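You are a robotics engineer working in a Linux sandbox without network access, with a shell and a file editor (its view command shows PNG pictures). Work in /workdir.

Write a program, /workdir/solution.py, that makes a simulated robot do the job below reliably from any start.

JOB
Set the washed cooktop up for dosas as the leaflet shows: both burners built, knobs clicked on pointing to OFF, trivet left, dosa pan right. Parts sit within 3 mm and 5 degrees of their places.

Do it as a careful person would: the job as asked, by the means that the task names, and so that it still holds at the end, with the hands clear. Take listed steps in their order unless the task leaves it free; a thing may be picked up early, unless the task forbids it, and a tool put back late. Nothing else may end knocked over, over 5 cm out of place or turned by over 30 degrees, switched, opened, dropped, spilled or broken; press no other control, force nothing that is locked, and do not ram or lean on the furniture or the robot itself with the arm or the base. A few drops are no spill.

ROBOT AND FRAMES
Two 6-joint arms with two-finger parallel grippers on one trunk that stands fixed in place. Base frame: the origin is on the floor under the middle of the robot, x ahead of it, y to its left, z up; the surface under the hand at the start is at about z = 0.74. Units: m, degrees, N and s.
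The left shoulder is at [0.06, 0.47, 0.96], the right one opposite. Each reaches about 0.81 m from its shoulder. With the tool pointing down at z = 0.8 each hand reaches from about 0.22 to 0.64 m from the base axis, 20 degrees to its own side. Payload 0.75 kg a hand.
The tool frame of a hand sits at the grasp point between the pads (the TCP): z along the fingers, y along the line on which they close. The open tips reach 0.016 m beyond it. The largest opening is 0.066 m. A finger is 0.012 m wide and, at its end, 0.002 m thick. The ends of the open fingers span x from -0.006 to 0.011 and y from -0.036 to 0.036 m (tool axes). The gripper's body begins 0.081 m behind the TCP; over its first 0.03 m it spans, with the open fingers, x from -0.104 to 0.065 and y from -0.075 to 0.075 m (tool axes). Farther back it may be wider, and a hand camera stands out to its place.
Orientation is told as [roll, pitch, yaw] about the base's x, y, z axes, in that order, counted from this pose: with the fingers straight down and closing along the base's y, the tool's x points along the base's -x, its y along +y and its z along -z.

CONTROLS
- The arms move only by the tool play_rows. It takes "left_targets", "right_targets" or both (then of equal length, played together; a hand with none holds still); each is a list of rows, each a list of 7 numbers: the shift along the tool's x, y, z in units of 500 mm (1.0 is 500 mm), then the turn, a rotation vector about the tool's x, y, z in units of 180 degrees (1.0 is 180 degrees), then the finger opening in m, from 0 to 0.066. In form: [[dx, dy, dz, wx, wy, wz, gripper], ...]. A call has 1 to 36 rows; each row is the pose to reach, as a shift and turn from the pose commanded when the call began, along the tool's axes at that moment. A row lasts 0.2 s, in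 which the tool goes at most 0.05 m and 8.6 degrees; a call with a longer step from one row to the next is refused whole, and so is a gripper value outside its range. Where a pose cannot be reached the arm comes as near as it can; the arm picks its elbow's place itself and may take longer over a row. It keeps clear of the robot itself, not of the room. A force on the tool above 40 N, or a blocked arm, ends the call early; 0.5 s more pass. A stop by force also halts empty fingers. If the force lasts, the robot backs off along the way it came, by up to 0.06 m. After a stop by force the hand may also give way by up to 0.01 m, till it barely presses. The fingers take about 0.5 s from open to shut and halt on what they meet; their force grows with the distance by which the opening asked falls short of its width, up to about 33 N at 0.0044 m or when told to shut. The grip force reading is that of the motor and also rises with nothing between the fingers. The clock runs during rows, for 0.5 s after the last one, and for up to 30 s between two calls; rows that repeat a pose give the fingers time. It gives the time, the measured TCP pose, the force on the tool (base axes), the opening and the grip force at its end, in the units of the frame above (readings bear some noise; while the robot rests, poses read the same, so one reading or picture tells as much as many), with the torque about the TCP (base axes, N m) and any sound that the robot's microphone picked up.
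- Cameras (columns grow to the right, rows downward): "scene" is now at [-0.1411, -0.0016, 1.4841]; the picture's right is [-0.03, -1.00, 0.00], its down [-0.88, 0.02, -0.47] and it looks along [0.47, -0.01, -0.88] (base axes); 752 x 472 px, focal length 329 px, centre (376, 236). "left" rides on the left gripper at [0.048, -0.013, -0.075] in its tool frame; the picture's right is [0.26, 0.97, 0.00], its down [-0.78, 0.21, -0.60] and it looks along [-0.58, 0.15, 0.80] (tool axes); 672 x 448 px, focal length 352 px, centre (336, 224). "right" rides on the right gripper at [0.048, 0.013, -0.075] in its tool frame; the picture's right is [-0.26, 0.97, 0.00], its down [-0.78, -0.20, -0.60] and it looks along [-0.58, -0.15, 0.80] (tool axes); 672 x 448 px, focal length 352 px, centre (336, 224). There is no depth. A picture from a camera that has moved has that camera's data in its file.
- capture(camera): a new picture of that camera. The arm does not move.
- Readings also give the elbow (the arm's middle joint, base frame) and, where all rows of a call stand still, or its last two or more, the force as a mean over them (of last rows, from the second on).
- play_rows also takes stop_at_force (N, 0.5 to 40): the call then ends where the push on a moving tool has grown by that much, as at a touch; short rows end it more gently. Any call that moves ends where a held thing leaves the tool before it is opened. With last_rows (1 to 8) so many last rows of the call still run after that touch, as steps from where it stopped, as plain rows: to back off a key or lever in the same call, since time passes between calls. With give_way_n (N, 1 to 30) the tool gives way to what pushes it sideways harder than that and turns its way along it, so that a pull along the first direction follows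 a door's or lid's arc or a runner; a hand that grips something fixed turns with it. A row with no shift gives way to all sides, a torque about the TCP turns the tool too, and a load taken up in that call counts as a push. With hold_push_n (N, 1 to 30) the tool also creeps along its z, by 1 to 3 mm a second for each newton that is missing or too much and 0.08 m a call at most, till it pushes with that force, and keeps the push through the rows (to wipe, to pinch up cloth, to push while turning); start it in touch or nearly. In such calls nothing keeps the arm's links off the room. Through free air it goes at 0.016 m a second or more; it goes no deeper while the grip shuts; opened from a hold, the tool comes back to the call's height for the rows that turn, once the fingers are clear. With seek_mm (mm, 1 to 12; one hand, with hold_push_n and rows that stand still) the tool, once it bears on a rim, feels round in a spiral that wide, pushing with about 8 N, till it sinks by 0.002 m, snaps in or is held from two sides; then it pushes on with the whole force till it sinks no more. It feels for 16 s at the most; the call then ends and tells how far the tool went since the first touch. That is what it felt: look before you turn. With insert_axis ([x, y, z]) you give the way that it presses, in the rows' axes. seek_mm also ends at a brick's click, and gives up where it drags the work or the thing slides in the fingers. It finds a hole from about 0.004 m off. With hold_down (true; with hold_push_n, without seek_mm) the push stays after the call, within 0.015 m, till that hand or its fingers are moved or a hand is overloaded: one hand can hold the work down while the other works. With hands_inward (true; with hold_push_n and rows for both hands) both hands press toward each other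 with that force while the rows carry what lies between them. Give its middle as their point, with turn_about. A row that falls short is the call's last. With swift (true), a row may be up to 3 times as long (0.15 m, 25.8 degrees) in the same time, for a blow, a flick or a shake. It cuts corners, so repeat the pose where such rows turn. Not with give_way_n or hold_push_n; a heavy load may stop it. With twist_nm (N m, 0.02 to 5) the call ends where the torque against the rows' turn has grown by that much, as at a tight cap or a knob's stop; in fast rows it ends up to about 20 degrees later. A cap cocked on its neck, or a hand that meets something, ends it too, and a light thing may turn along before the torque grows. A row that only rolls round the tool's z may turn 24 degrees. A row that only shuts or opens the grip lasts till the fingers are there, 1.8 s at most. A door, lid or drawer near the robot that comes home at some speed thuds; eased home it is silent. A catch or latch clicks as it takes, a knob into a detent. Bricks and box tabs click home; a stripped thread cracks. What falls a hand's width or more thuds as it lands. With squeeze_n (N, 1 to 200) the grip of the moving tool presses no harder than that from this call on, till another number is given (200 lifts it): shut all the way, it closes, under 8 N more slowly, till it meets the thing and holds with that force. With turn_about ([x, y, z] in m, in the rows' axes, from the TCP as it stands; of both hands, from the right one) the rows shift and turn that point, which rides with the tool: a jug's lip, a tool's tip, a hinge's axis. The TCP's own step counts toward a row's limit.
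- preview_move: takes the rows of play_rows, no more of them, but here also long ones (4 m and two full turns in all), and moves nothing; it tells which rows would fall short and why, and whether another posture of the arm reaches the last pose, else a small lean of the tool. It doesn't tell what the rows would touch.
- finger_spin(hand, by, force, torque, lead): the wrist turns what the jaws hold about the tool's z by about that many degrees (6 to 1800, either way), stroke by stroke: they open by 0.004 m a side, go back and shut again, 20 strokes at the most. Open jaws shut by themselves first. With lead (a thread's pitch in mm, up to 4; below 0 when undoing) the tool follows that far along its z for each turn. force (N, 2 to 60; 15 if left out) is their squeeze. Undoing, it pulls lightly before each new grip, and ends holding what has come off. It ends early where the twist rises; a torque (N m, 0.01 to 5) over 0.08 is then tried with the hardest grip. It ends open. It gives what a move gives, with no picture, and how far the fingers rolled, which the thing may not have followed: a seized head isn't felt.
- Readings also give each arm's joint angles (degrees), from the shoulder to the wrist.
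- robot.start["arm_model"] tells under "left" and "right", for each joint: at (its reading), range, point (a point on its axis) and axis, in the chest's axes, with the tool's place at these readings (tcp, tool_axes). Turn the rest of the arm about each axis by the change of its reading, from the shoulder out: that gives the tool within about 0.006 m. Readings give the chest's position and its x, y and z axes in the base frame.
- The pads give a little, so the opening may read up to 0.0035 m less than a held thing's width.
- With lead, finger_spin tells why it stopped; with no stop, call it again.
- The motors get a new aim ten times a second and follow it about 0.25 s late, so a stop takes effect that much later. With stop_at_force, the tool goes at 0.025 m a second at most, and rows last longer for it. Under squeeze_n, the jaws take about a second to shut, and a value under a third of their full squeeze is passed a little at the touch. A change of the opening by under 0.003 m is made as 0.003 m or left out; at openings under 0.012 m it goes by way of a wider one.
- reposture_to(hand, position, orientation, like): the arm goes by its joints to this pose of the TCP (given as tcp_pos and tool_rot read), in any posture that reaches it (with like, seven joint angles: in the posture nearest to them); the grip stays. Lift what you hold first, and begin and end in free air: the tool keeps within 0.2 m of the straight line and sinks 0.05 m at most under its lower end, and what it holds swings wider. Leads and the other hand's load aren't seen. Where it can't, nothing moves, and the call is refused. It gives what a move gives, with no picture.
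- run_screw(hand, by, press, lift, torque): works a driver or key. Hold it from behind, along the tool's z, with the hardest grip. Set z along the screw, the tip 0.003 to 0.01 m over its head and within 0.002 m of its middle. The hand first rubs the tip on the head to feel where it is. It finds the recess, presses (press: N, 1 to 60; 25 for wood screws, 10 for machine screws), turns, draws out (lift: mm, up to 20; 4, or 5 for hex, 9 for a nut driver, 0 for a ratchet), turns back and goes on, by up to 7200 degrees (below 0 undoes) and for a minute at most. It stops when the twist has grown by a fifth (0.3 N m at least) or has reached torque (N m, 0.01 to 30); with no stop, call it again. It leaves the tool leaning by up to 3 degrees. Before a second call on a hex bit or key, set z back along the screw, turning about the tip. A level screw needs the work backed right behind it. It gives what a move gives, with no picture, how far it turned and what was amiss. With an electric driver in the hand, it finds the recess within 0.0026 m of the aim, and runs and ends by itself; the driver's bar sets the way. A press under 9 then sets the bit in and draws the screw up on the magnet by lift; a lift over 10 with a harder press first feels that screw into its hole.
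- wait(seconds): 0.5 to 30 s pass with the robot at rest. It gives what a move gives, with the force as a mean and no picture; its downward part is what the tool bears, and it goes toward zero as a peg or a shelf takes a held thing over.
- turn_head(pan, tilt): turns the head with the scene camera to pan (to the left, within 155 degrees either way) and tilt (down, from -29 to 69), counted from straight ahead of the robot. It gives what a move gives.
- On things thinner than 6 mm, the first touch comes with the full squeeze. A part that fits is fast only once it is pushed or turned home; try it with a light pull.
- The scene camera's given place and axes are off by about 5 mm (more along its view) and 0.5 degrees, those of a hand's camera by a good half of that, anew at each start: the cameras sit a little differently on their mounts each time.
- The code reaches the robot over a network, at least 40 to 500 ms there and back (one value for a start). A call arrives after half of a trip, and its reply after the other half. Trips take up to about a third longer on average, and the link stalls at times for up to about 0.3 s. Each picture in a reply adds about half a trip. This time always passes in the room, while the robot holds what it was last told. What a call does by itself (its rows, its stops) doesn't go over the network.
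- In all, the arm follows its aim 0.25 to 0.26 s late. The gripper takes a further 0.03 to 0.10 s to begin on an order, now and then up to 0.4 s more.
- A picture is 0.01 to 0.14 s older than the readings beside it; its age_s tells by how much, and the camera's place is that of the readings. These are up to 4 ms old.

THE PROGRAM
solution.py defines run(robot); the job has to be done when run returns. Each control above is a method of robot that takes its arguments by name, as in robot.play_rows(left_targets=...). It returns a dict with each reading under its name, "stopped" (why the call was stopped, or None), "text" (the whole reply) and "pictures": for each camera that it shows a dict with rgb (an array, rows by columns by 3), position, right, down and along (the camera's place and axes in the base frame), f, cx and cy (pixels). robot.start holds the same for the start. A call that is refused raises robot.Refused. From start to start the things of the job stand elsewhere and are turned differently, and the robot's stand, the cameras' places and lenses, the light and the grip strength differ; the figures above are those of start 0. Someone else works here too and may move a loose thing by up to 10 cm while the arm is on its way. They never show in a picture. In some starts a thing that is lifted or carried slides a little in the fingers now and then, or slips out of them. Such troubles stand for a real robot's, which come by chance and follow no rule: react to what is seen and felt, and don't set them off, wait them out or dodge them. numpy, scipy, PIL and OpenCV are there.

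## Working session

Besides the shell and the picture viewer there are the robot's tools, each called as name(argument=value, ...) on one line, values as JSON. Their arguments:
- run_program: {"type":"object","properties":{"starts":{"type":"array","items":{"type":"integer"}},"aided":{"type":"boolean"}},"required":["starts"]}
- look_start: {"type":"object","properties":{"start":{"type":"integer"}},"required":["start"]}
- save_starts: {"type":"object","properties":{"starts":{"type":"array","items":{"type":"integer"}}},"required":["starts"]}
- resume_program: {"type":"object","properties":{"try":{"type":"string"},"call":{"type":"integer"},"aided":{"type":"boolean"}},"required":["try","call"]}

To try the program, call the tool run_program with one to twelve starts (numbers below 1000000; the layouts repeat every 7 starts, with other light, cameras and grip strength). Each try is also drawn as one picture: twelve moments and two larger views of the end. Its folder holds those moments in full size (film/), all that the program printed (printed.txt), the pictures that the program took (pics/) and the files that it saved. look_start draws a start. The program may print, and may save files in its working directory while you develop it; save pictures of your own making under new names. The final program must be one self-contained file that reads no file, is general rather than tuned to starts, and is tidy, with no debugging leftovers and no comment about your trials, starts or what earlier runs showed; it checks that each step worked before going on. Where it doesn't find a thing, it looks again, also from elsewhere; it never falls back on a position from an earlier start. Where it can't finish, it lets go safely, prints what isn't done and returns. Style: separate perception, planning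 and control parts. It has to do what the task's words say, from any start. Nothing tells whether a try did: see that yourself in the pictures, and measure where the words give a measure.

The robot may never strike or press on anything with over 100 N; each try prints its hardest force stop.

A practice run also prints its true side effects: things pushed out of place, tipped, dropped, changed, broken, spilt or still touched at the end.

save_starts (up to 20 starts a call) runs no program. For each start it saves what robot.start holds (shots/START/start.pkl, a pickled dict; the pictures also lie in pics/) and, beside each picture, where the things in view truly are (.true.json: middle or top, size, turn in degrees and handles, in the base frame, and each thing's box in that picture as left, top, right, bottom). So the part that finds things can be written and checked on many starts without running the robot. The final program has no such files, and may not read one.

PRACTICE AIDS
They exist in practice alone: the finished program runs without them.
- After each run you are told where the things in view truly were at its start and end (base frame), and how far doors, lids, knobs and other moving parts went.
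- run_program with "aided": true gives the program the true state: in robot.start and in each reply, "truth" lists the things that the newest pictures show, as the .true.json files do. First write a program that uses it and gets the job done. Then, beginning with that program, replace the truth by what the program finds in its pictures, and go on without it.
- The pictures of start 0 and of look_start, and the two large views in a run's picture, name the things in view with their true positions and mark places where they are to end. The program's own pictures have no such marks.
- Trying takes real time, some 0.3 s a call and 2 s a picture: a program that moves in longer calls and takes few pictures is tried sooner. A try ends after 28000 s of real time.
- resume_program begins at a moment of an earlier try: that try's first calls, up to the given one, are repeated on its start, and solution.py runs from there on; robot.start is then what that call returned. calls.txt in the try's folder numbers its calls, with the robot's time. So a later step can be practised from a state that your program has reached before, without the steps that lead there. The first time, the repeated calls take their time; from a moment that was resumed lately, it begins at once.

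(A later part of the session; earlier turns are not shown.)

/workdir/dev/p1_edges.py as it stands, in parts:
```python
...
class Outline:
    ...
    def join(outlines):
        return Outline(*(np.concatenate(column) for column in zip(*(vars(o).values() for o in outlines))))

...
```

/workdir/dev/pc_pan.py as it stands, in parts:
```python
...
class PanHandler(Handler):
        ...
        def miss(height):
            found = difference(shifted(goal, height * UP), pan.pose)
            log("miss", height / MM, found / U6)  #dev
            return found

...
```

```bash
cd /workdir; cat dev/pc_pan.py; cat dev/pd_job.py
```

```text
from pb_hands import *  #dev

# ======================================================================================
# Control 4: moving the pan.
# ======================================================================================

PAN_SHARES = {"left": 8.9, "right": 6.1}  # N, of its weight
PAN_PLAY = spread((6, 6, 3), (3, 2, 4))  # in the fingers
LANDING_DRIFT = np.array([2 * MM, 0, 0])  # it comes to rest this much farther away than it seems to hover


def borne_pose(holds):
    """Where the pan is by the arms that hold it: their grips fix a line in it, their turns the roll about that."""
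    inner, outer = (np.array([apply(tool, FINGERTIP) for tool in tools])
                    for tools in (holds.values(), [arm.tool for arm in holds]))
    axes = Rotation.from_matrix([(arm.tool @ inverse(hold))[:3, :3] for arm, hold in holds.items()]).mean().as_matrix()
    axes = turn(np.cross(unit(axes @ (inner[1] - inner[0])), unit(outer[1] - outer[0]))) @ axes
    return pose(outer.mean(0) - axes @ inner.mean(0), axes)


class PanHandler(Handler):
    def expect_pan(self, pan, where, shift_mm=6, turn_deg=3):
        self.world.put(pan, where, spread(shift_mm, turn_deg))

    def spot_pan(self, view, pan):
        """Its outline half fits at several poses close together, so the best of those is taken."""
        as_expected = self.world.match(view, pan)
        self.world.loosen(pan, PAN_PLAY)
        if self.world.match(view, pan) < as_expected + 0.06:
            self.world.loosen(pan, -PAN_PLAY)
        return self.world.observe(view, pan)

    def seek_pan(self, pan):
        """Looks from the head whether the standing pan has swung about the pinched ear."""
        view = self.glance()
        fit = swung(view, pan.shape, pan.pose, apply(EAR_PINCH.holding, FINGERTIP))
        log("seek", fit.merit, fit.support, self.world.match(view, pan), difference(pan.pose, view.eye @ fit.pose) / U6)  #dev
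        if fit.support > 0.6 and fit.merit > self.world.match(view, pan) + 0.15:
            self.expect_pan(pan, view.eye @ fit.pose, 5, 3)
        log_truth(self, pan, "sought")  #dev

    def look_round(self, arm, pan):
        """Looks at the standing pan with the free hand, from where its outline shows well."""
        for tool in viewpoints(arm.hand, Relief(self.world), pan.pose[:3, 3], 0.36, 55, -150)[:20:7]:
            self.take_route(arm, tool)
            if self.spot_pan(self.get_bearings(arm), pan):
                log_truth(self, pan, "vantage")  #dev
                return
        raise Setback("the pan is not where it should stand")

    def choose_ear(self, pan, yaw):
        """Both ears look alike: counts the one that lies nearer to this yaw as the pan's x."""
        if abs(wrap(yaw_of(pan.pose) - yaw)) > 90:
            self.world.put(pan, pan.pose @ flat_pose(0, 0, 0, 180), leeway(pan.shape, (1, 1, 1), 0.5, 1))

    def drag(self, arm, pan, grip, path):
        """Leads the pan over the table by its rim. Where it is seen to lag, the hand aims farther."""
        self.approach(arm, pan, grip)
        self.reach_in(arm, pan.pose @ grip.holding)
        arm.set_opening(0, rows=4, squeeze_n=FULL_SQUEEZE)
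        log("rim gap", arm.gap / MM)  #dev
        self.check_hold(arm, grip)
        hold, goal = inverse(pan.pose) @ arm.tool, path[-1]
        path = [pan.pose, *path[1:]]
        for _ in range(3):
            arm.follow([leg_through(arm.hand, [arm.tool] + [step @ hold for step in path[1:]])], 1.5 * SLOW, free=False)
            self.check_hold(arm, grip)
            end = arm.tool @ inverse(hold)
            self.world.put(pan, laid_flat(end, pan.pose[2, 3]), leeway(pan.shape, (8, 8, 1), 0.5, 5))
            seen = self.spot(self.snap(arm), pan)
            log("wanted", goal[:3, 3] / MM, yaw_of(goal), "got", pan.pose[:3, 3] / MM, yaw_of(pan.pose), seen); log_truth(self, pan, "dragged")  #dev
            lag = (goal - pan.pose)[:3, 3] * [1, 1, 0]
            if not seen or norm(lag) < 7 * MM or not at_launch(self.world, goal):
                break
            path = sliding(end, shifted(path[-1], lag))
        arm.relax()
        self.world.loosen(pan, leeway(pan.shape, (3, 3, 0.1), 0.1, 3))
        arm.set_opening(grip.opening)
        arm.glide(backed(arm.tool, NEAR), CARRY)
        self.verify(pan)

    def fetch(self, arm, pan):
        """Drags the pan to the mouth of the lane."""
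        for _ in range(6):
            self.choose_ear(pan, LAUNCH_YAW / 2)
            log("pan at", pan.pose[:3, 3] / MM, yaw_of(pan.pose)); log_truth(self, pan, "fetch")  #dev
            if at_launch(self.world, pan.pose):
                return
            plan = plan_drag(self.world, pan)
            if plan is None:
                break
            self.drag(arm, pan, *plan)
        raise Setback("the pan can't be brought within reach of both hands")

    def lead_ear(self, arm, steps):
        for load, stage in groupby(steps, key=lambda step: step[0]):
            arm.load = load
            tools = [tool for _, tool in stage]
            arm.follow([leg_through(arm.hand, [arm.tool, *tools])], SLOW, free=False)
            log("reared", arm.gap / MM, (arm.tool - tools[-1])[:3, 3] / MM, difference(tools[-1], arm.tool)[3:] / DEG, self.link.readings[arm.name + "_contact_force"])  #dev
            self.check_pinches(arm)

    def pinch_ear(self, arm, pan, grip):
        self.approach(arm, pan, grip)
        arm.glide(pan.pose @ grip.taking[0], SLOW, free=False)
        log("at ear", difference(pan.pose @ grip.taking[0], arm.tool) / U6)  #dev
        arm.set_opening(0, rows=6, squeeze_n=FULL_SQUEEZE)
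        log("ear gap", arm.gap / MM)  #dev
        self.check_pinches(arm)

    def pinch_rim(self, arm, pan):
        """Pinches the rim of the pan that the other hand holds."""
        def stance(back):
            return backed(pan.pose @ RIM_GRIP.holding, back)

        arm.opening = OPEN
        if lean_of(pan.pose) > 30:
            self.look_round(arm, pan)
        self.take_route(arm, stance(FAR if lean_of(pan.pose) > 30 else NEAR))
        arm.opening = RIM_GRIP.opening
        arm.glide(stance(NEAR), SLOW)
        self.spot_pan(self.snap(arm), pan)
        log_truth(self, pan, "join")  #dev
        arm.glide(stance(0.025), SLOW)
        arm.settle(stance(0.025), FINGERTIP, tolerance=1.5 * MM)
        arm.glide(stance(0), SLOW, free=False)
        log("at rim", difference(stance(0), arm.tool) / U6)  #dev
        arm.set_opening(0, rows=4, squeeze_n=FULL_SQUEEZE)
        log("rim gap", arm.gap / MM)  #dev
        self.check_hold(arm, RIM_GRIP)

    def join(self, arm, pan):
        """Has the second hand pinch the standing pan, in up to three tries."""
        for tries_left in (2, 1, 0):
            try:
                return self.pinch_rim(arm, pan)
            except Setback:
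                log("SETBACK in join", why())  #dev
                self.back_off(arm)
                self.world.loosen(pan, spread(5, 3))
                if not tries_left:
                    raise

    def stand_up(self, pan):
        """Stands the pan in the lane, with both hands on it. If that fails, it is laid down again where it was."""
        left, right = self.arms
        self.pinch_ear(right, pan, WEDGED_PINCH)
        steps = plan_rearing(self.world, pan)
        try:
            self.lead_ear(right, steps[1:])
            self.expect_pan(pan, right.tool @ inverse(EAR_PINCH.holding), 7, 5)
            self.link.capture("scene"); log_truth(self, pan, "reared"); checkpoint(self)  #dev
            self.join(left, pan)
        except Setback:
            self.miss(pan)
            if right.gap > 2 * MM:
                self.lead_ear(right, steps[nearest([tool for _, tool in steps], right.tool)::-1])
            raise

    def check_pinches(self, *arms):
        if min(arm.gap for arm in arms) < 2 * MM:
            raise Setback("the pan is not between the fingers")

    def holds_on(self, pan):
        return {arm: inverse(pan.pose) @ arm.tool for arm in self.arms}

    def take_weight(self, pan, *shares):
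        holds = self.holds_on(pan)
        for share in shares:
            for arm in self.arms:
                arm.load = share * PAN_SHARES[arm.name]
            follow({arm: [np.array([arm.joints] * 2)] for arm in self.arms}, CREEP, free=False)
        self.expect_pan(pan, borne_pose(holds), 1, 0.7)
        log_truth(self, pan, "weight")  #dev

    def bearing_leg(self, arm, tools):
        """A stretched arm under load reads a large force when its elbow works against its shoulder, and the
        shoulder is too weak to lift. So it makes a short move up with the elbow, and down with the shoulder."""
        leg = leg_through(arm.hand, [arm.tool, *tools])
        if leg is not None and leg[0, ELBOW] < STRETCHED and np.ptp(leg[:, ELBOW]) < 7:
            sparing_elbow = with_joint_at_rest(arm.hand, leg, ELBOW)
            sinks = sparing_elbow[-1, SHOULDER] > leg[0, SHOULDER]
            return sparing_elbow if sinks else with_joint_at_rest(arm.hand, leg, SHOULDER)
        return leg

    def bear(self, pan, path, pace, free=True):
        """Moves the pan through these poses with both hands; after a stop it goes on from where it is."""
        holds, turned = self.holds_on(pan), norm(difference(pan.pose, path[-1])[3:]) / DEG
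        for tries_left in range(4, -1, -1):
            try:
                follow({arm: [self.bearing_leg(arm, [step @ hold for step in path])] for arm, hold in holds.items()},
                       pace, free=free)
                break
            except Setback:
                if not tries_left:
                    raise
                path = path[nearest(path, borne_pose(holds)):]
            finally:
                self.expect_pan(pan, borne_pose(holds), 1 + turned / 40, (1.5 + turned / 25, 0.7, 0.7))
                self.check_pinches(*self.arms)
        for arm, hold in holds.items(): log("  borne", arm.name, arm.gap / MM, (apply(arm.tool, FINGERTIP) - apply(path[-1] @ hold, FINGERTIP)) / MM, difference(path[-1] @ hold, arm.tool)[3:] / DEG, self.link.readings[arm.name + "_contact_force"], arm.joints.round(), arm.bias)  #dev
        self.watch(pan)

    def watch(self, pan):
        """Looks at the pan in the hands, through the left camera and from the head."""
        log_truth(self, pan, "by hands")  #dev
        self.spot_pan(self.snap(self.arms[0]), pan)
        log_truth(self, pan, "by left")  #dev
        if lean_of(pan.pose) < 30:
            self.world.observe(self.glance(), pan)
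            log_truth(self, pan, "by scene")  #dev

    def set_down(self, pan, goal):
        """Brings the pan true just over its goal and lowers it, until it is seen to sit there; then lets go."""
        def miss(height):
            found = difference(shifted(goal, height * UP), pan.pose)
            log("miss", height / MM, found / U6)  #dev
            return found

        goal = shifted(goal, -LANDING_DRIFT)
        for _ in range(3):
            for _ in range(5):
                self.bear(pan, [shifted(goal, 6 * MM * UP)], CREEP)
                off = miss(6 * MM)
                if norm(off[:2]) < 1.2 * MM and abs(off[2]) < 3 * MM and norm(off[3:]) < 1.5 * DEG:
                    break
            for depth in (1.5 * MM, 3 * MM, 4 * MM):
                self.bear(pan, [shifted(goal, -depth * UP)], CREEP, free=False)
                if miss(0)[2] < 1.5 * MM and lean_of(pan.pose) < 1:
                    break
            if norm(miss(0)[:2]) < 1.6 * MM:
                break
        for arm in self.arms:
            arm.bias = np.zeros(6)
        self.take_weight(pan, 0.5, 0)
        self.link.capture("scene"); log_truth(self, pan, "rest")  #dev
        for arm, grip in zip(self.arms, (RIM_GRIP, EAR_PINCH)):
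            arm.opening = grip.opening
        play({arm: [arm.aim] * 3 for arm in self.arms})
        self.world.put(pan, laid_flat(pan.pose, goal[2, 3]), leeway(pan.shape, (3, 3, 0.6), 0.6, 3))
        for arm in self.arms:
            arm.glide(backed(arm.tool, NEAR), SLOW)

    def lower(self, pan):
        """Lowers the pan onto whatever is under it, as far as the hands still have it."""
        holds = {arm: hold for arm, hold in self.holds_on(pan).items() if arm.opening == 0 and arm.gap > 2 * MM}
        drop = Relief(self.world, [pan]).above(apply(pan.pose, pan.shape.skin), 0).min()
        log("lower", drop / MM)  #dev
        with suppress(Setback):
            if holds and drop > 0:
                path = [shifted(pan.pose, -height * UP) for height in stepped(0, drop, 5)]
                follow({arm: [leg_through(arm.hand, [arm.tool] + [step @ hold for step in path])]
                        for arm, hold in holds.items()}, SLOW, free=False)

    def regrip(self, pan, stand, ear_hold):
        """Stands the pan down where it was lifted from, and takes its rim anew."""
        left, right = self.arms
        self.check_pinches(right)
        self.lower(pan)
        right.load, right.bias = -3.0, np.zeros(6)
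        self.back_off(left)
        left.glide(backed(left.tool, NEAR), SLOW)
        right.glide(stand @ ear_hold, SLOW, free=False)
        self.expect_pan(pan, right.tool @ inverse(ear_hold), 7, 5)
        self.seek_pan(pan)
        self.join(left, pan)

    def lift(self, pan, goal):
        """Lifts the standing pan out of the lane, and sees on the way that its rim doesn't slide in the fingers."""
        left, right = self.arms
        for tries_left in (3, 2, 1, 0):
            stand, holds, path = pan.pose, self.holds_on(pan), plan_lift(pan, goal)
            try:
                self.take_weight(pan, 0.35, 0.7, 1)
                for stage in (path[:3], path[3:]):
                    self.bear(pan, stage, 0.7 * SLOW)
                    self.seek_pan(pan)
                    log("slides", [norm(apply(self.holds_on(pan)[arm] - holds[arm], FINGERTIP)[:2]) / MM for arm in self.arms])  #dev
                    if norm(apply(self.holds_on(pan)[left] - holds[left], FINGERTIP)[:2]) > 15 * MM:
                        raise Setback("the pan slides in the fingers")
                return
            except Setback:
                log("SETBACK in lift", why())  #dev
                if not tries_left:
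                    raise
                self.regrip(pan, stand, holds[right])

    def move_pan(self, pan, goal):
        self.fetch(self.arms[1], pan)
        checkpoint(self)  #dev
        self.stand_up(pan)
        checkpoint(self)  #dev
        try:
            self.lift(pan, goal)
            self.bear(pan, plan_carry(pan, goal), 0.7 * SLOW)
            checkpoint(self)  #dev
            self.set_down(pan, goal)
        except Setback:
            self.lower(pan)
            self.miss(pan)
            raise

    def adjust_pan(self, pan, goal):
        """Takes the pan up from its support again, to correct it by what it was seen to be off from above."""
        left, right = self.arms
        self.choose_ear(pan, yaw_of(goal))
        correction = goal @ inverse(pan.pose)
        self.pinch_ear(right, pan, EAR_PINCH)
        self.pinch_rim(left, pan)
        self.world.loosen(pan, leeway(pan.shape, (2, 2, 0.5), 0.5, 1))
        self.watch(pan)
        goal = laid_flat(correction @ pan.pose, goal[2, 3])
        self.take_weight(pan, 0.5, 1)
        self.bear(pan, [shifted(pan.pose, 8 * MM * UP)], CREEP)
        self.set_down(pan, goal)
from pc_pan import *  #dev

# ======================================================================================
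# The job.
# ======================================================================================


@dataclass(eq=False)
class Place:
    """Where the leaflet wants a part: on which side (1 is left), and its pose in the cooktop's frame."""
    kind: type
    side: int
    x: float
    z: float
    yaw: float
    part: Thing = None
    pushes: int = 0

    @property
    def seat(self):
        return flat_pose(self.x, self.side * Cooktop.BURNER_Y, self.z, self.yaw)

    @property
    def name(self):
        return ("left " if self.side > 0 else "right ") + self.kind.name


def leaflet():
    """The places in the leaflet's order."""
    steps = ((Cup, (1, -1), 0, -0.0699, 0), (Tray, (1, -1), 0, -0.0109, 0), (Crown, (1, -1), 0, -0.004, 0),
             (Knob, (1, -1), Cooktop.DIAL_X, 0.004, 0), (Support, (-1, 1), 0, 0.001, 45),
             (Trivet, (1,), 0, 0.0283, -90), (Pan, (-1,), 0, 0.0323, -65))
    return [Place(kind, side, x, z, yaw) for kind, sides, x, z, yaw in steps for side in sides]


# Shares of what the job allows. Parts that others are put on may still be nudged, so they need more margin.
AIMED_MISFIT = {Cup: 0.85, Tray: 0.52, Crown: 0.85, Knob: 0.85, Support: 0.7, Trivet: 0.78, Pan: 0.8}


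class Cook(PanHandler):
    TRIES = 20
    STOPOVER_X = -0.148

    def __init__(self, robot):
        self.places = leaflet()
        super().__init__(robot, [place.kind() for place in sorted(self.places, key=lambda place: -place.kind().radius)])

    def below(self, place, kind):
        return next(other for other in self.places if other.kind is kind and other.side == place.side)

    def misfit(self, place):
        """How far the part is from its place, as a share of what the job allows. Heights are seen less well."""
        miss, period = inverse(self.world.cooktop.pose @ place.seat) @ place.part.pose, place.kind.period
        yaw = wrap(yaw_of(miss), period) if period else 0
        distance = math.hypot(*miss[:2, 3], max(abs(miss[2, 3]) - 0.5 * MM, 0))
        return max(distance / (3 * MM), lean_of(miss) / 5, abs(yaw) / 5)

    def close_by(self, place):
        return norm((place.part.pose - self.world.cooktop.pose @ place.seat)[:3, 3]) < 0.11

    def choose(self, place):
        """The free part of the right kind that lies farthest to the place's side."""
        free = [part for part in self.world.parts if isinstance(part.shape, place.kind) and part not in self.seated]
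        for _ in range(2):
            if any(part.pose is None for part in free):
                self.survey(free)
        free = [part for part in free if part.pose is not None]
        if not free:
            raise Impasse(f"no {place.kind.name} is to be found")
        near = [part for part in free if norm((part.pose - self.world.cooktop.pose @ place.seat)[:2, 3]) < 0.03]
        return near[0] if near else max(free, key=lambda part: place.side * part.pose[1, 3])

    def tray_offset(self, place):
        tray = self.below(place, Tray)
        return (tray.part.pose - self.world.cooktop.pose @ tray.seat)[:3, 3] * [1, 1, 0]

    def aim_for(self, place):
        """The place's pose. A support goes down close round its tray, so it gives way a little to that."""
        goal = self.world.cooktop.pose @ place.seat
        return shifted(goal, 0.3 * self.tray_offset(place)) if place.kind is Support else goal

    def stopovers(self, period):
        return [self.world.cooktop.pose @ flat_pose(self.STOPOVER_X, 0, 0, yaw)
                for yaw in range(0, period or 1, max(15, period // 12))]

    def ways(self, place, goal):
        """The ways to move a part toward its goal, the gentlest first, each as a method and its plan."""
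        world, part = self.world, place.part
        if place.kind is Tray and self.close_by(place):
            place.pushes += 1
            if norm((part.pose - goal)[:2, 3]) < 5.5 * MM and place.pushes < 5:
                overshoot = 0.25 if place.pushes == 1 else 0.7
                yield partial(self.centre, overshoot=overshoot), plan_adjustment(world, part, goal)
            place.pushes = 0
            yield self.reseat, plan_reseating(world, part, goal)
        elif place.kind in (Knob, Support, Trivet) and self.misfit(place) < 2.7:
            if place.kind is Support and norm(off := self.tray_offset(place)) > 1.8 * MM:
                draw_tray_along = partial(self.adjust, via=(off, -Support.CLEARANCE * unit(off)))
                yield draw_tray_along, plan_adjustment(world, part, shifted(goal, -0.3 * off))
            yield self.adjust, plan_adjustment(world, part, goal)
        yield self.deliver, plan_move(world, part, goal, self.stopovers(place.kind.period))
        if isinstance(part.shape, ToppledCup):
            yield self.lay_clear, plan_clearing(world, part, goal, self.stopovers(ToppledCup.period))

    def bring(self, place):
        """Makes one move that brings the part to its place, or nearer to it."""
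        part, cooktop, goal = place.part, self.world.cooktop.pose, self.aim_for(place)
        if place.kind is Pan:
            return (self.adjust_pan if part.pose[2, 3] > cooktop[2, 3] else self.move_pan)(part, goal)
        for method, move in self.ways(place, goal):
            if move is not None:
                log("=====", place.name, move.hand.name, "" if method == self.deliver else "adjust", getattr(method, "func", method).__name__ + " shove" * ("via" in getattr(method, "keywords", ())), "tilt", 180 - lean_of(move.grip.taking[0]), 180 - lean_of(move.grip.leaving[0]), "w", move.grip.width / MM, "cost", move.cost, "goal", (inverse(cooktop) @ move.goal)[:3, 3] / MM, yaw_of(inverse(cooktop) @ move.goal))  #dev
                return method(self.arm_of(move.hand), part, inverse(cooktop) @ move.goal, move.grip)
        self.miss(part)
        raise Setback(f"no grip on the {part.shape.name} is in reach")

    def deliver(self, arm, part, seat, grip):
        """Takes a part and puts it on its seat, trying again while the hand still has it. At last it is laid aside,
        unless it is a tray, which would be hard to pick up there."""
        self.take(arm, part, grip)
        aside = [] if isinstance(part.shape, Tray) else [flat_pose(self.STOPOVER_X, 0, 0, yaw_of(seat))]
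        for seat in [seat] * 3 + aside:
            try:
                return self.put(arm, part, seat, grip)
            except Setback:
                log("SETBACK in put", why(), arm.gap / MM)  #dev
                if part.holder is None:
                    raise
                self.link.call("wait", seconds=0.5)
                if not self.holds(arm, grip):
                    if norm((arm.tool @ part.pose - self.world.cooktop.pose @ seat)[:3, 3]) > 0.03:
                        raise
                    return self.let_go(arm, part, seat, grip)
                arm.load = WEIGHT[type(part.shape)]
                arm.glide(shifted(arm.tool, 0.02 * UP), SLOW)
                self.world.loosen(part, slack(part.pose, *PLAY[type(part.shape)]))
        raise Setback(f"the {part.shape.name} doesn't go onto its place")

    def lay_clear(self, arm, cup, seat, grip):
        self.deliver(arm, cup, seat, grip)
        cup.shape = ToppledCup()
        self.expect_at(cup, seat)

    def sits(self, place, allowed):
        """Looks whether the part is in its place, and a support's tray still is. A support that leans rides on it."""
        view = self.verify(place.part)
        log_misfit(self, place)  #dev
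        if place.kind is Knob:
            return place.part in self.clicked
        if place.kind is Support:
            tray = self.below(place, Tray)
            self.world.loosen(tray.part, leeway(tray.kind, (2, 2, 0), 0, 0))
            self.world.observe(view, tray.part)
            log_misfit(self, tray)  #dev
            riding = lean_of(inverse(self.world.cooktop.pose) @ place.part.pose) > 0.4
            return max(self.misfit(place), self.misfit(tray), 0.9 * riding) < allowed
        return self.misfit(place) < allowed

    def accept(self, place):
        """Cups and crowns serve as landmarks from now on; their sockets leave them little play."""
        self.seated.add(place.part)
        if place.kind in (Cup, Crown):
            seat = self.world.cooktop.pose @ place.seat
            where = shifted(seat, (place.part.pose - seat)[:3, 3] * [0.5, 0.5, 0])
            self.world.put(place.part, where, leeway(place.kind, (0.35, 0.35, 0.05), 0.05, 0))

    def fill(self, place):
        """Works on a place until its part is seen to sit there. The longer that takes, the less margin is asked."""
        allowed = AIMED_MISFIT[place.kind]
        for _ in range(self.TRIES):
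            try:
                place.part = self.choose(place)
                if self.close_by(place):
                    if self.sits(place, allowed):
                        return self.accept(place)
                    allowed = min(allowed + 0.05, 0.92)
                self.bring(place)
            except Setback:
                log("SETBACK", why())  #dev
                self.let_go_of_all()
        raise Impasse(f"the {place.name} doesn't come to sit in its place")

    def let_go_of_all(self):
        for arm in self.arms:
            self.back_off(arm)

    def set_up(self):
        self.find_cooktop()
        for arm in self.arms:
            self.calibrate(arm)
        self.survey(self.world.parts)

    def recheck(self, place):
        """Looks at a part again after the work on the others, and puts it right if it has been moved."""
        with suppress(Setback):
            self.verify(place.part)
            log_misfit(self, place)  #dev
        if place.part.pose is None or self.misfit(place) > 0.92:
            self.seated.discard(place.part)
            self.fill(place)

    def work(self):
        for place in self.places:
            checkpoint(self)  #dev
            if place.part not in self.seated:
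                self.fill(place)
        self.recheck(next(place for place in self.places if place.kind is Trivet))

    def clear_hands(self):
        self.let_go_of_all()
        for arm in self.arms:
            with suppress(Setback):
                self.park(arm)

    def left_undone(self):
        return [place.name for place in self.places if place.part not in self.seated or self.misfit(place) > 1]


def run(robot):
    cook = Cook(robot)
    try:
        cook.set_up()
        cook.work()
    except Exception as trouble:
        print("Stopped:", trouble)
        import traceback; log(traceback.format_exc())  #dev
    if cook.world.cooktop.pose is not None:
        cook.clear_hands()
    undone = cook.left_undone()
    print("Not in place: " + ", ".join(undone) if undone else "The cooktop is set up for dosas.")
```

```bash
cd /workdir; cat tmp/end.py; cat dev/devlog.py | head -120; grep -v "settle\|sighting\|short" runs/096_start131/log.txt | tail -70 | cut -c1-230
```

```text
"true misfits at the end of aided runs"
import pickle,sys,glob,numpy as np,re
for run in sys.argv[1:]:
  for d in sorted(glob.glob('/workdir/runs/'+run+'*'),key=lambda d:int(d.split('start')[1])):
    L=pickle.load(open(d+'/log.pkl','rb')); st=int(d.split('start')[1]); cx,cy=(635,0) if st%7 in (2,4) else (585,-50)
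    last={}
    for n,k,r in L:
        for t in r.get('truth',[]):
            c=np.array(t['centre'])*1000
            if c[2]>790 and t['name']!='leaflet': last[t['name'],c[1]>cy]=t
    out=[]
    for (name,left),t in sorted(last.items()):
        c=np.array(t['centre'])*1000; g=np.array([cx-(166 if 'knob' in name else 0),cy+(135 if left else -135)]); e=np.hypot(*(c[:2]-g))
        z={'cup':800,'tray':830,'crown':838,'knob':853,'support':850,'trivet':866,'pan':879}[name.split()[-1]]
        if e<30 and (e>1.9 or abs(c[2]-z)>1.1 or t['tilt']>1): out.append('%s%s(%d,%d,%d t%d)'%('L' if left else 'R',name.split()[-1],*np.rint(c[:2]-g),round(c[2]-z),t['tilt']))
    print(st,len(L),'calls',L[-1][2].get('time_s'),'s',*out,open(d+'/printed.txt').read().strip()[-60:].replace('The cooktop is set up for dosas.','ok'))
import numpy as np, pickle, time, cv2, os
np.set_printoptions(suppress=True,linewidth=220,precision=2)
U6=np.r_[[.001]*3,[np.pi/180]*3]
S=dict(f=None,calls=[],n=0,t=0,fits=0,draw=False,stdout=False,keep=False,start=None)
def fmt(a): return '%.3g'%a if isinstance(a,(float,np.floating)) and abs(a)<100 else '%.0f'%a if isinstance(a,(float,np.floating)) else str(a)
def log(*a):
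    s='[%d %.0fs] '%(S['n'],S['t'])+' '.join(map(fmt,a))
    if S['stdout']: print(s)
    if S['f']: S['f'].write(s+'\n'); S['f'].flush()
def log_call(name,k,r):
    S['n']+=1; S['t']=r.get('time_s',S['t'])
    if S['keep']: S['calls'].append((name,k,r))
    if 'truth' in r: S['truth']=r['truth']
    if r.get('stopped'): log('STOP',name,r['stopped'])
    for l in r.get('text','').split('\n'):
        if any(w in l.lower() for w in ('sound','heard','click','thud','short','microph')): log('  >',l[:200])
def log_save():
    if S['keep']: pickle.dump(S['calls'],open('log.pkl','wb'))
    if 'obs' in S: pickle.dump(S['obs'],open('obs.pkl','wb'))
def log_fit(world,view,thing,expected,fit,mask,good):
    from p0_geometry import difference
    log('  fit',view.camera.name,thing.shape.name,'held' if thing.holder else '','OK' if good else 'BAD','sup',fit.support,'len',round(fit.length),'sur',fit.surprise,difference(expected,fit.pose)/U6,'sd',np.sqrt(np.diag(fit.covariance))/U6)
    if thing.shape.name=='dosa pan' and S['draw']: S.setdefault('obs',[]).append(dict(n=S['n'],rgb=view.picture.rgb,f=view.picture.focal,c=view.picture.centre,expected=expected,pose=fit.pose,mask=mask,eye=view.eye,cam=view.camera.name,truth=S.get('truth'),cook=world.cooktop.pose.copy()))
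    if S['draw']:
        from viz import overlay
        t0=time.process_time()
        os.makedirs('fits',exist_ok=True); a=overlay(view.picture,[(thing.shape,fit.pose,mask)],1.5)
        cv2.imwrite('fits/%03d_%s%s.jpg'%(S['n'],thing.shape.name.replace(' ','_'),'' if good else '_BAD'),a[:,:,::-1])
NAMES={'Cup':'burner cup','ToppledCup':'burner cup','Tray':'washed drip tray','Crown':'brass burner crown','Support':'washed pan support','Trivet':'washed trivet','Pan':'washed dosa pan','Knob':'cooktop knob'}
def log_truth(crew,part,label):
    if 'truth' not in S: return
    from p0_geometry import apply,yaw_of,lean_of,wrap
    P=part.pose
    if part.holder is not None: P=[a for a in crew.arms if a.hand is part.holder][0].tool@P
    kind=type(part.shape).__name__; c=apply(P,(0,0,part.shape.height/2))
    T=[t for t in S['truth'] if t['name']==NAMES[kind]]
    if not T: return log('TRUTH',label,'not in view')
    t=min(T,key=lambda t:np.linalg.norm(c-t['centre'])); yaw=t['yaw']+(90 if kind=='Knob' else 0)
    if 'off' in S and part.holder is not None:
        from p0_geometry import inverse
        T=inverse(P@inverse(part.pose)); log('INHAND',label,'true',apply(T,np.array(t['centre'])+S['off'])*1000,'est',apply(T,c)*1000)
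    if label=='before': S['off']=c-t['centre']
    log('TRUTH',label,kind,np.array(t['centre'])*1000,'z',np.array(t['foot_top_z'])*1000,'yaw',yaw,'tilt',t['tilt'],'| est-true',(c-t['centre'])*1000,'dyaw',wrap(yaw_of(P)-yaw,part.shape.period) if part.shape.period else 0,'lean',lean_of(P))

def checkpoint(crew):
    if not S['keep']: return
    r=crew.link.robot; crew.link.robot=None; rd=crew.link.readings; crew.link.readings={k:v for k,v in rd.items() if k!='pictures'}
    pickle.dump((S['n'],crew),open('state_%03d.pkl'%S['n'],'wb')); crew.link.robot=r; crew.link.readings=rd; log('CHECKPOINT',S['n'])
def resumed(robot,run,n):
    import glob
    S['n'],crew=pickle.load(open(glob.glob('/workdir/runs/'+run+'*')[0]+'/state_%03d.pkl'%n,'rb')); crew.link.robot=robot; return crew

def log_misfit(c,place):
    from p0_geometry import inverse,yaw_of,lean_of,wrap
    m=inverse(c.world.cooktop.pose@place.seat)@place.part.pose; p=place.kind.period
    log('MISFIT',place.name,m[:3,3]*1000,'lean',lean_of(m),'yaw',wrap(yaw_of(m),p) if p else 0); log_truth(c,place.part,'left')

def why():
    import sys; return sys.exc_info()[1]
[463 1142s]   fit scene dosa pan  OK sup 0.617 len 122 sur 0.372 [ 0.25  0.13 -0.05  0.05 -0.02 -0.  ] sd [0.55 0.53 0.49 0.16 0.13 0.17]
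[463 1142s] TRUTH by scene Pan [ 584. -185.  885.] z [870. 899.] yaw -65 tilt 0 | est-true [-0.15 -2.87  1.99] dyaw -0.603 lean 0.134
[463 1142s] miss 6 [-0.06  0.   -0.01 -0.11 -0.14 -0.25]
[464 1145s]   borne left 4.6 [1.01 1.5  3.83] [-0.18  0.04  0.13] [-2.4, 7.4, -9.3] [ 60.  63.  32. -36.  48. -51.] [ 0.11 -0.42 -0.33  0.16  0.32 -0.4 ]
[464 1145s]   borne right 4.4 [0.71 1.29 1.19] [-0.04  0.16 -0.17] [1.9, 0.6, -6.2] [ -3.  48.  91. 119.  68. -58.] [ 0.   -0.08  0.07 -0.1   0.08  0.49]
[464 1145s] TRUTH by hands Pan [ 585. -183.  880.] z [865. 895.] yaw -65 tilt 1 | est-true [-0.24 -3.56  2.3 ] dyaw -0.432 lean 0.651
[465 1145s]   fit left dosa pan  OK sup 0.832 len 89 sur 0.389 [-0.28 -0.04 -0.28  0.05 -0.02  0.07] sd [0.98 0.62 0.4  0.14 0.11 0.21]
[465 1145s] TRUTH by left Pan [ 585. -183.  880.] z [865. 895.] yaw -65 tilt 1 | est-true [-0.39 -3.36  2.04] dyaw -0.369 lean 0.637
[466 1145s]   fit scene cooktop  BAD sup 0.492 len 102 sur 0.0723 [ 0.01  0.   -0.01 -0.   -0.    0.  ] sd [0.33 0.2  0.33 0.07 0.08 0.07]
[466 1145s]   fit scene dosa pan  OK sup 0.578 len 121 sur 0.395 [ 0.18  0.05  0.04  0.01 -0.02 -0.03] sd [0.56 0.52 0.49 0.16 0.13 0.17]
[466 1145s] TRUTH by scene Pan [ 585. -183.  880.] z [865. 895.] yaw -65 tilt 1 | est-true [-0.25 -3.49  2.04] dyaw -0.4 lean 0.616
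[466 1145s] miss 0 [-1.11  1.43  1.03  0.07  0.58 -0.05]
[466 1145s] miss 0 [-1.11  1.43  1.03  0.07  0.58 -0.05]
[467 1148s]   borne left 4.6 [-1.09 -1.33  2.05] [-0.07 -0.04  0.11] [4.7, -7.3, -9.4] [ 60.  63.  32. -36.  48. -51.] [ 0.09 -0.34 -0.34  0.16  0.34 -0.38]
[467 1148s]   borne right 4.2 [-0.61 -0.75 -1.18] [-0.03 -0.06  0.08] [4.1, -0.2, -7.4] [ -3.  47.  92. 118.  68. -58.] [ 0.02 -0.1   0.04 -0.12  0.05  0.52]
[467 1148s] TRUTH by hands Pan [ 582. -187.  885.] z [870. 901.] yaw -66 tilt 1 | est-true [ 0.91 -1.95  2.73] dyaw 0.812 lean 0.767
[468 1148s]   fit left dosa pan  OK sup 0.805 len 90 sur 0.57 [-0.02  0.16  0.38  0.14  0.12 -0.26] sd [1.   0.66 0.4  0.15 0.12 0.23]
[468 1148s] TRUTH by left Pan [ 582. -187.  886.] z [870. 901.] yaw -66 tilt 1 | est-true [ 1.02 -1.93  2.07] dyaw 0.554 lean 0.883
[469 1148s]   fit scene cooktop  BAD sup 0.479 len 102 sur 0.0853 [ 0.01  0.   -0.01 -0.   -0.    0.  ] sd [0.32 0.2  0.33 0.07 0.08 0.07]
[469 1148s]   fit scene dosa pan  OK sup 0.628 len 121 sur 1.54 [ 0.93 -0.55 -0.19  0.   -0.11 -0.28] sd [0.56 0.53 0.48 0.16 0.13 0.18]
[469 1148s] TRUTH by scene Pan [ 582. -187.  886.] z [870. 901.] yaw -66 tilt 1 | est-true [ 0.95 -2.97  1.89] dyaw 0.277 lean 0.776
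[469 1148s] miss 6 [ 1.27 -1.66  0.88  0.02  0.74 -0.37]
[470 1151s]   borne left 4.2 [-1.49 -0.83 -3.67] [0.77 0.19 0.52] [12.4, -24.4, -10.2] [ 61.  63.  32. -37.  48. -50.] [ 0.08 -0.35 -0.76  0.16  0.43 -0.34]
[470 1151s]   borne right 4.4 [-0.75 -0.48 -0.1 ] [-0.06  0.11 -0.15] [-0.9, 1.5, -7.2] [ -3.  47.  91. 117.  67. -58.] [ 0.04 -0.1   0.02 -0.1   0.01  0.56]
[470 1151s] TRUTH by hands Pan [ 582. -186.  882.] z [866. 898.] yaw -65 tilt 1 | est-true [ 0.66 -2.61  2.9 ] dyaw -0.161 lean 0.807
[471 1151s]   fit left dosa pan  OK sup 0.812 len 89 sur 1.66 [-0.66 -0.51 -1.53 -0.05 -0.22 -0.  ] sd [0.98 0.62 0.43 0.14 0.12 0.21]
[471 1151s] TRUTH by left Pan [ 582. -186.  881.] z [864. 898.] yaw -65 tilt 1 | est-true [ 0.01 -2.22  2.5 ] dyaw -0.159 lean 1.01
[472 1151s]   fit scene cooktop  BAD sup 0.475 len 102 sur 0.11 [ 0.    0.   -0.02 -0.   -0.    0.  ] sd [0.32 0.2  0.33 0.07 0.08 0.07]
[472 1151s]   fit scene dosa pan  OK sup 0.597 len 123 sur 0.791 [ 0.58 -0.1  -0.18  0.02 -0.09 -0.07] sd [0.55 0.52 0.5  0.17 0.13 0.17]
[472 1151s] TRUTH by scene Pan [ 582. -185.  881.] z [864. 898.] yaw -65 tilt 1 | est-true [ 0.16 -3.75  2.33] dyaw -0.236 lean 1.1
[472 1151s] miss 6 [ 0.25 -1.82 -3.67  0.28 -1.08  0.12]
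[473 1154s]   borne left 5 [3.36 0.11 7.32] [-1.04 -0.36 -0.4 ] [8.4, -13.9, -8.6] [ 60.  63.  30. -35.  49. -53.] [ 0.13 -0.35 -0.08  0.12  0.37 -0.26]
[473 1154s]   borne right 4.2 [ 0.55 -1.43  1.03] [-0.14 -0.27  0.31] [-1.3, -0.8, -4.9] [ -3.  47.  91. 118.  67. -56.] [ 0.06 -0.08  0.   -0.14  0.01  0.51]
[473 1154s] TRUTH by hands Pan [ 586. -186.  891.] z [871. 911.] yaw -66 tilt 2 | est-true [ 0.18 -2.68  0.68] dyaw -0.0838 lean 1.46
[474 1154s]   fit left dosa pan  OK sup 0.801 len 90 sur 1.31 [ 0.39  0.13  1.31 -0.26  0.1   0.21] sd [1.01 0.68 0.39 0.15 0.12 0.24]
[474 1154s] TRUTH by left Pan [ 586. -186.  890.] z [871. 910.] yaw -66 tilt 2 | est-true [ 0.5  -2.98  2.83] dyaw 0.123 lean 1.64
[475 1154s]   fit scene cooktop  BAD sup 0.481 len 102 sur 0.101 [ 0.02  0.   -0.01 -0.   -0.    0.  ] sd [0.32 0.2  0.33 0.07 0.08 0.06]
[475 1154s]   fit scene dosa pan  OK sup 0.618 len 121 sur 0.665 [-0.08 -0.35  0.02 -0.07  0.02 -0.13] sd [0.58 0.55 0.5  0.16 0.13 0.18]
[475 1154s] TRUTH by scene Pan [ 586. -186.  890.] z [871. 910.] yaw -66 tilt 2 | est-true [ 0.19 -3.03  2.86] dyaw -0.0036 lean 1.68
[475 1154s] miss 6 [ 1.58  1.53  5.86 -0.63  1.53 -0.65]
[476 1157s]   borne left 4.6 [-1.92 -0.41  1.66] [1.53 1.05 0.51] [5.0, -10.2, -8.9] [ 61.  64.  30. -37.  50. -50.] [ 0.09 -0.31 -0.08  0.11  0.3  -0.14]
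[476 1157s]   borne right 4.2 [0.04 0.36 0.41] [0.04 0.15 0.05] [1.7, 1.0, -8.0] [ -3.  47.  91. 117.  68. -58.] [ 0.06 -0.08  0.03 -0.1   0.01  0.46]
[476 1157s] TRUTH by hands Pan [ 582. -185.  886.] z [872. 900.] yaw -65 tilt 0 | est-true [ 0.66 -2.9   2.23] dyaw 0.121 lean 0.386
[477 1157s]   fit left dosa pan  OK sup 0.799 len 88 sur 0.404 [-0.1   0.23  0.3   0.12  0.06 -0.11] sd [1.01 0.67 0.42 0.15 0.12 0.23]
[477 1157s] TRUTH by left Pan [ 583. -185.  886.] z [872. 900.] yaw -65 tilt 0 | est-true [-0.2  -2.77  2.49] dyaw 0.00484 lean 0.494
[478 1157s]   fit scene cooktop  BAD sup 0.471 len 102 sur 0.0877 [ 0.01  0.01 -0.01 -0.   -0.    0.  ] sd [0.32 0.2  0.32 0.07 0.08 0.06]
[478 1157s]   fit scene dosa pan  OK sup 0.63 len 122 sur 0.311 [ 0.25  0.04 -0.03  0.03 -0.03 -0.03] sd [0.57 0.54 0.52 0.16 0.14 0.18]
[478 1157s] TRUTH by scene Pan [ 583. -185.  886.] z [872. 900.] yaw -65 tilt 0 | est-true [-0.07 -2.96  2.45] dyaw -0.0207 lean 0.486
[478 1157s] miss 6 [-0.48 -0.79  1.44  0.27  0.35  0.33]
[479 1161s]   borne left 4.4 [-0.48 -0.49  2.52] [0.48 0.43 0.2 ] [-7.2, 13.0, -8.7] [ 61.  65.  29. -37.  50. -50.] [ 0.09 -0.31 -0.08  0.11  0.3  -0.14]
[479 1161s]   borne right 4.2 [ 0.32 -0.01  2.41] [-0.21 -0.08 -0.12] [4.0, -0.7, -5.5] [ -3.  48.  91. 118.  67. -59.] [ 0.06 -0.08  0.03 -0.1   0.01  0.46]
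[479 1161s] TRUTH by hands Pan [ 583. -185.  880.] z [866. 893.] yaw -65 tilt 0 | est-true [ 0.67 -3.17  2.08] dyaw -0.129 lean 0.267
[480 1161s]   fit left dosa pan  OK sup 0.837 len 89 sur 0.269 [-0.09 -0.11 -0.13 -0.12  0.13  0.03] sd [0.97 0.65 0.41 0.14 0.11 0.22]
[480 1161s] TRUTH by left Pan [ 583. -185.  880.] z [866. 894.] yaw -65 tilt 0 | est-true [ 0.59 -3.16  1.97] dyaw -0.104 lean 0.26
[481 1161s]   fit scene cooktop  BAD sup 0.469 len 102 sur 0.103 [ 0.01  0.   -0.02 -0.   -0.    0.  ] sd [0.32 0.2  0.32 0.07 0.08 0.06]
[481 1161s]   fit scene dosa pan  OK sup 0.598 len 121 sur 0.159 [ 0.01 -0.04  0.01 -0.02 -0.01 -0.03] sd [0.56 0.53 0.51 0.16 0.13 0.17]
[481 1161s] TRUTH by scene Pan [ 583. -185.  880.] z [866. 894.] yaw -65 tilt 0 | est-true [ 0.55 -3.19  1.98] dyaw -0.134 lean 0.245
[481 1161s] miss 0 [ 0.03 -0.36  0.98  0.08  0.19  0.22]
[481 1161s] miss 0 [ 0.03 -0.36  0.98  0.08  0.19  0.22]
[483 1164s] TRUTH weight Pan [ 583. -185.  879.] z [866. 892.] yaw -65 tilt 0 | est-true [ 0.02 -3.01  1.86] dyaw -0.294 lean 0.223
[484 1164s] TRUTH rest Pan [ 583. -185.  879.] z [866. 892.] yaw -65 tilt 0 | est-true [ 0.02 -3.01  1.86] dyaw -0.294 lean 0.223
[490 1187s]   fit right cooktop  OK sup 0.806 len 150 sur 0.428 [ 0.07  0.08 -0.15  0.01 -0.02  0.03] sd [0.13 0.23 0.3  0.08 0.09 0.05]
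[490 1187s]   fit right dosa pan  OK sup 0.856 len 307 sur 0.916 [ 0.63  0.8  -0.11  0.31  0.41  0.  ] sd [0.17 0.08 0.14 0.18 0.25 0.05]
[490 1187s] MISFIT right dosa pan [-1.48 -1.79  0.03] lean 0.46 yaw 0.0728
[490 1187s] TRUTH left Pan [ 582. -184.  879.] z [866. 892.] yaw -65 tilt 0 | est-true [ 1.98 -4.3   1.93] dyaw -0.293 lean 0.497
[493 1199s]   fit left cooktop  OK sup 0.643 len 63 sur 1.04 [-0.18 -0.1  -0.39 -0.04 -0.01 -0.06] sd [0.36 0.36 0.42 0.13 0.1  0.12]
[493 1199s]   fit left burner crown  OK sup 0.481 len 268 sur 0.596 [ 0.07  0.04  0.16  0.   -0.01  0.  ] sd [0.09 0.09 0.28 0.13 0.12 0.12]
[493 1199s]   fit left trivet  OK sup 0.348 len 840 sur 0.581 [-0.06 -0.02  0.21 -0.06 -0.12 -0.02] sd [0.09 0.09 0.22 0.31 0.33 0.1 ]
[493 1199s] MISFIT left trivet [0.76 0.93 0.47] lean 0.406 yaw -0.0311
[493 1199s] TRUTH left Trivet [586.  84. 866.] z [861. 871.] yaw -90 tilt 0 | est-true [ 2.9  -3.58  3.02] dyaw -0.399 lean 0.375
```

```bash
cd /workdir; cat > tmp/panstat.py <<'E'
import sys,glob,re,numpy as np
rows=[]
for run in sys.argv[1:]:
  for d in sorted(glob.glob('/workdir/runs/'+run+'*'),key=lambda d:int(d.split('start')[1])):
    st=int(d.split('start')[1]); cx,cy=(635,-135) if st%7 in (2,4) else (585,-185)
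    try: L=open(d+'/log.txt').read().split('\n')
    except: continue
    out=[];m0=None;rest=None
    nums=lambda s:[float(x) for x in re.findall(r'-?\d+\.?\d*(?:e-?\d+)?',s)]
    for i,l in enumerate(L):
        if 'miss 0' in l: m0=nums(l.split('miss 0')[1])
        if 'TRUTH rest Pan' in l: rest=nums(l.split('Pan')[1])[:2]
        if 'MISFIT right dosa' in l and rest is not None:
            m=nums(l.split('pan')[1])[:2]; a=np.radians(-65); e=np.array([np.cos(a)*m[0]-np.sin(a)*m[1],np.sin(a)*m[0]+np.cos(a)*m[1]])
            t=nums(L[i+1].split('Pan')[1])[:2] if 'Pan' in L[i+1] else [np.nan]*2
            out.append('miss(%.1f,%.1f) rest(%d,%d) end(%d,%d) est(%.1f,%.1f)'%(m0[0],m0[1],rest[0]-cx,rest[1]-cy,t[0]-cx,t[1]-cy,*e)); rows.append([st%7 in (2,4),len(out)>1,m0[0],m0[1],rest[0]-cx,rest[1]-cy,t[0]-cx,t[1]-cy,*e]); rest=None
    print(run,st,st%7,' | '.join(out))
R=np.array(rows,float); np.set_printoptions(precision=2,suppress=True)
for far in (0,1):
  for again in (0,1):
    r=R[(R[:,0]==far)&(R[:,1]==again)]
    if len(r): print(far,again,len(r),r[:,2:].mean(0),r[:,2:].std(0))
print('est-true',(R[:,8:10]-R[:,6:8]).mean(0),(R[:,8:10]-R[:,6:8]).std(0))
E
python3 tmp/panstat.py 089_ 090_ 091_ 092_ 093_ 094_ 095_ 096_; ls runs | cut -c1-3 | uniq -c | tail -20
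```

```text
089_ 69 6 miss(-0.3,1.0) rest(0,1) end(0,1) est(0.7,0.7)
089_ 70 0 miss(0.7,0.5) rest(3,0) end(3,0) est(2.9,-0.3) | miss(0.4,1.0) rest(0,0) end(0,0) est(-0.1,0.2)
089_ 71 1 miss(0.5,1.3) rest(2,0) end(2,0) est(2.6,0.3) | miss(-0.6,1.2) rest(0,1) end(0,1) est(0.3,1.0)
089_ 73 3 miss(0.6,1.4) rest(3,1) end(3,1) est(3.3,0.6) | miss(-0.1,0.3) rest(-1,0) end(-1,0) est(-0.6,-0.3)
089_ 74 4 miss(0.6,0.5) rest(0,0) end(0,-1) est(0.1,-0.7)
089_ 77 0 miss(-0.3,0.5) rest(0,0) end(0,0) est(0.8,0.4)
089_ 80 3 
089_ 81 4 miss(0.7,1.2) rest(2,-1) end(2,-1) est(1.6,-0.9)
089_ 82 5 miss(0.2,1.2) rest(1,1) end(1,1) est(1.2,0.7)
089_ 83 6 miss(0.3,-0.2) rest(0,0) end(0,0) est(0.2,0.3)
089_ 84 0 miss(-0.1,-0.3) rest(1,0) end(1,0) est(0.9,-0.3)
089_ 85 1 miss(0.6,0.8) rest(2,0) end(2,0) est(2.3,0.0)
090_ 80 3 miss(-0.6,-0.4) rest(-3,2) end(-3,2) est(-2.6,1.9) | miss(0.2,1.2) rest(-1,0) end(-1,0) est(-0.4,-0.3)
090_ 86 2 miss(0.2,0.3) rest(-1,0) end(-1,0) est(-1.0,-0.2)
090_ 87 3 miss(1.5,0.3) rest(0,0) end(0,0) est(0.2,-0.2)
090_ 88 4 miss(0.8,0.5) rest(-1,-1) end(-1,-1) est(-0.9,-0.7)
090_ 89 5 miss(0.2,0.3) rest(1,0) end(1,0) est(1.2,0.0)
090_ 90 6 
090_ 91 0 miss(0.2,1.0) rest(1,-1) end(1,-1) est(1.2,-0.9)
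090_ 92 1 miss(0.9,0.5) rest(0,1) end(0,1) est(0.7,0.7)
090_ 93 2 miss(0.4,1.0) rest(0,0) end(0,0) est(-0.0,0.4)
090_ 94 3 miss(0.4,0.7) rest(0,0) end(0,0) est(0.7,-0.1)
090_ 95 4 miss(3.0,1.1) rest(2,-2) end(2,-2) est(1.7,-2.3) | miss(-0.3,-0.5) rest(-2,0) end(-2,0) est(-2.1,-0.1)
090_ 96 5 miss(0.7,0.9) rest(1,1) end(1,1) est(1.3,0.4)
091_ 90 6 
092_ 89 5 miss(0.8,1.0) rest(1,0) end(1,0) est(1.0,0.3)
093_ 97 6 miss(0.1,-0.1) rest(0,0) end(0,0) est(0.0,0.1)
093_ 98 0 miss(0.9,0.2) rest(-1,0) end(-1,0) est(-0.3,-0.4)
093_ 99 1 miss(1.0,0.6) rest(2,0) end(2,0) est(2.2,-0.1)
093_ 100 2 miss(-0.3,-0.0) rest(-3,1) end(-3,1) est(-3.3,1.5) | miss(-0.0,0.4) rest(-1,0) end(-1,0) est(-1.4,-0.0)
093_ 101 3 miss(0.3,1.4) rest(0,0) end(0,0) est(0.5,0.6)
093_ 102 4 miss(1.3,0.7) rest(-1,-1) end(-1,-1) est(-0.9,-0.7)
093_ 103 5 miss(1.0,0.4) rest(0,0) end(0,0) est(0.1,-0.4)
093_ 104 6 miss(0.1,-0.3) rest(-1,0) end(-1,0) est(-1.2,-0.3)
093_ 105 0 miss(0.5,0.5) rest(-1,0) end(-1,0) est(-0.2,0.1)
093_ 106 1 miss(0.1,-0.0) rest(-2,1) end(-2,1) est(-1.4,1.3)
093_ 107 2 miss(0.8,0.6) rest(0,0) end(0,0) est(-0.3,0.2)
093_ 108 3 miss(0.8,0.6) rest(0,0) end(0,0) est(0.7,-0.0)
094_ 100 2 miss(0.9,0.2) rest(0,-1) end(0,-1) est(-0.1,-0.6)
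094_ 101 3 miss(0.9,0.8) rest(0,0) end(0,0) est(0.6,-0.1)
095_ 109 4 miss(0.1,-0.1) rest(-2,-1) end(-2,-1) est(-2.2,-0.5)
095_ 110 5 miss(0.3,0.2) rest(0,0) end(0,0) est(0.0,-0.3)
095_ 111 6 miss(-0.3,0.0) rest(0,1) end(0,1) est(-0.2,0.6)
095_ 112 0 miss(-0.2,1.0) rest(0,0) end(0,0) est(0.6,0.1)
095_ 113 1 miss(1.0,0.4) rest(0,1) end(0,1) est(0.1,1.0)
095_ 114 2 miss(1.0,0.8) rest(1,-1) end(1,-1) est(0.6,-0.9)
095_ 115 3 miss(0.7,0.5) rest(0,1) end(0,1) est(-0.2,0.7)
095_ 116 4 miss(-0.6,-0.3) rest(-1,-1) end(-1,-1) est(-0.9,-0.8)
095_ 117 5 miss(0.9,0.6) rest(-1,0) end(-1,0) est(-0.2,-0.5)
095_ 118 6 miss(0.8,1.3) rest(1,0) end(1,0) est(0.8,-0.1)
095_ 119 0 miss(0.0,0.7) rest(0,0) end(0,0) est(0.0,0.1)
095_ 120 1 miss(-0.2,0.8) rest(-1,2) end(-1,2) est(-0.3,1.8)
096_ 119 0 miss(0.2,0.3) rest(0,1) end(0,1) est(0.0,0.7)
096_ 121 2 miss(0.3,0.2) rest(0,1) end(0,1) est(-0.6,0.6)
096_ 122 3 miss(0.5,1.2) rest(1,2) end(1,2) est(0.7,2.3) | miss(0.5,1.1) rest(-1,0) end(-1,0) est(-0.4,-0.2)
096_ 123 4 miss(-0.6,1.1) rest(-1,-7) end(-1,-7) est(-1.3,-7.1) | miss(-0.0,0.4) rest(0,-2) end(0,-2) est(-0.4,-1.5)
096_ 124 5 miss(1.4,-0.5) rest(-2,-1) end(-2,-1) est(-1.5,-1.0)
096_ 125 6 miss(0.0,1.5) rest(1,1) end(1,1) est(1.0,0.6)
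096_ 126 0 miss(1.4,0.5) rest(-1,-1) end(-1,-1) est(-0.8,-0.9)
096_ 127 1 miss(-0.2,-0.5) rest(-1,1) end(-1,1) est(-0.6,1.1)
096_ 128 2 miss(0.9,0.8) rest(-2,0) end(-2,0) est(-1.7,-0.3)
096_ 129 3 miss(0.7,0.8) rest(2,0) end(2,0) est(2.0,0.3)
096_ 130 4 miss(1.0,0.2) rest(-1,-1) end(-1,-1) est(-1.3,-0.8)
096_ 131 5 miss(0.0,-0.4) rest(-2,0) end(-3,1) est(-2.2,0.6)
0 0 44 [0.43 0.53 0.16 0.34 0.14 0.36 0.43 0.28] [0.49 0.55 1.26 0.71 1.31 0.71 1.21 0.7 ]
0 1 5 [ 0.08  0.97 -0.6   0.2  -0.6   0.2  -0.22  0.08] [0.4  0.34 0.49 0.4  0.49 0.4  0.32 0.5 ]
1 0 17 [ 0.61  0.53 -0.47 -0.88 -0.47 -0.94 -0.62 -0.82] [0.81 0.44 1.29 1.71 1.29 1.7  1.21 1.75]
1 1 3 [-0.13  0.12 -1.   -0.67 -1.   -0.67 -1.27 -0.53] [0.16 0.44 0.82 0.94 0.82 0.94 0.7  0.7 ]
est-true [ 0.17 -0.03] [0.37 0.28]
     12 077
      4 078
      1 079
      1 080
      1 081
      1 082
      1 083
      1 084
      1 085
      1 086
      1 087
     12 088
     12 089
     12 090
      1 091
      1 092
     12 093
      2 094
     12 095
     12 096
```

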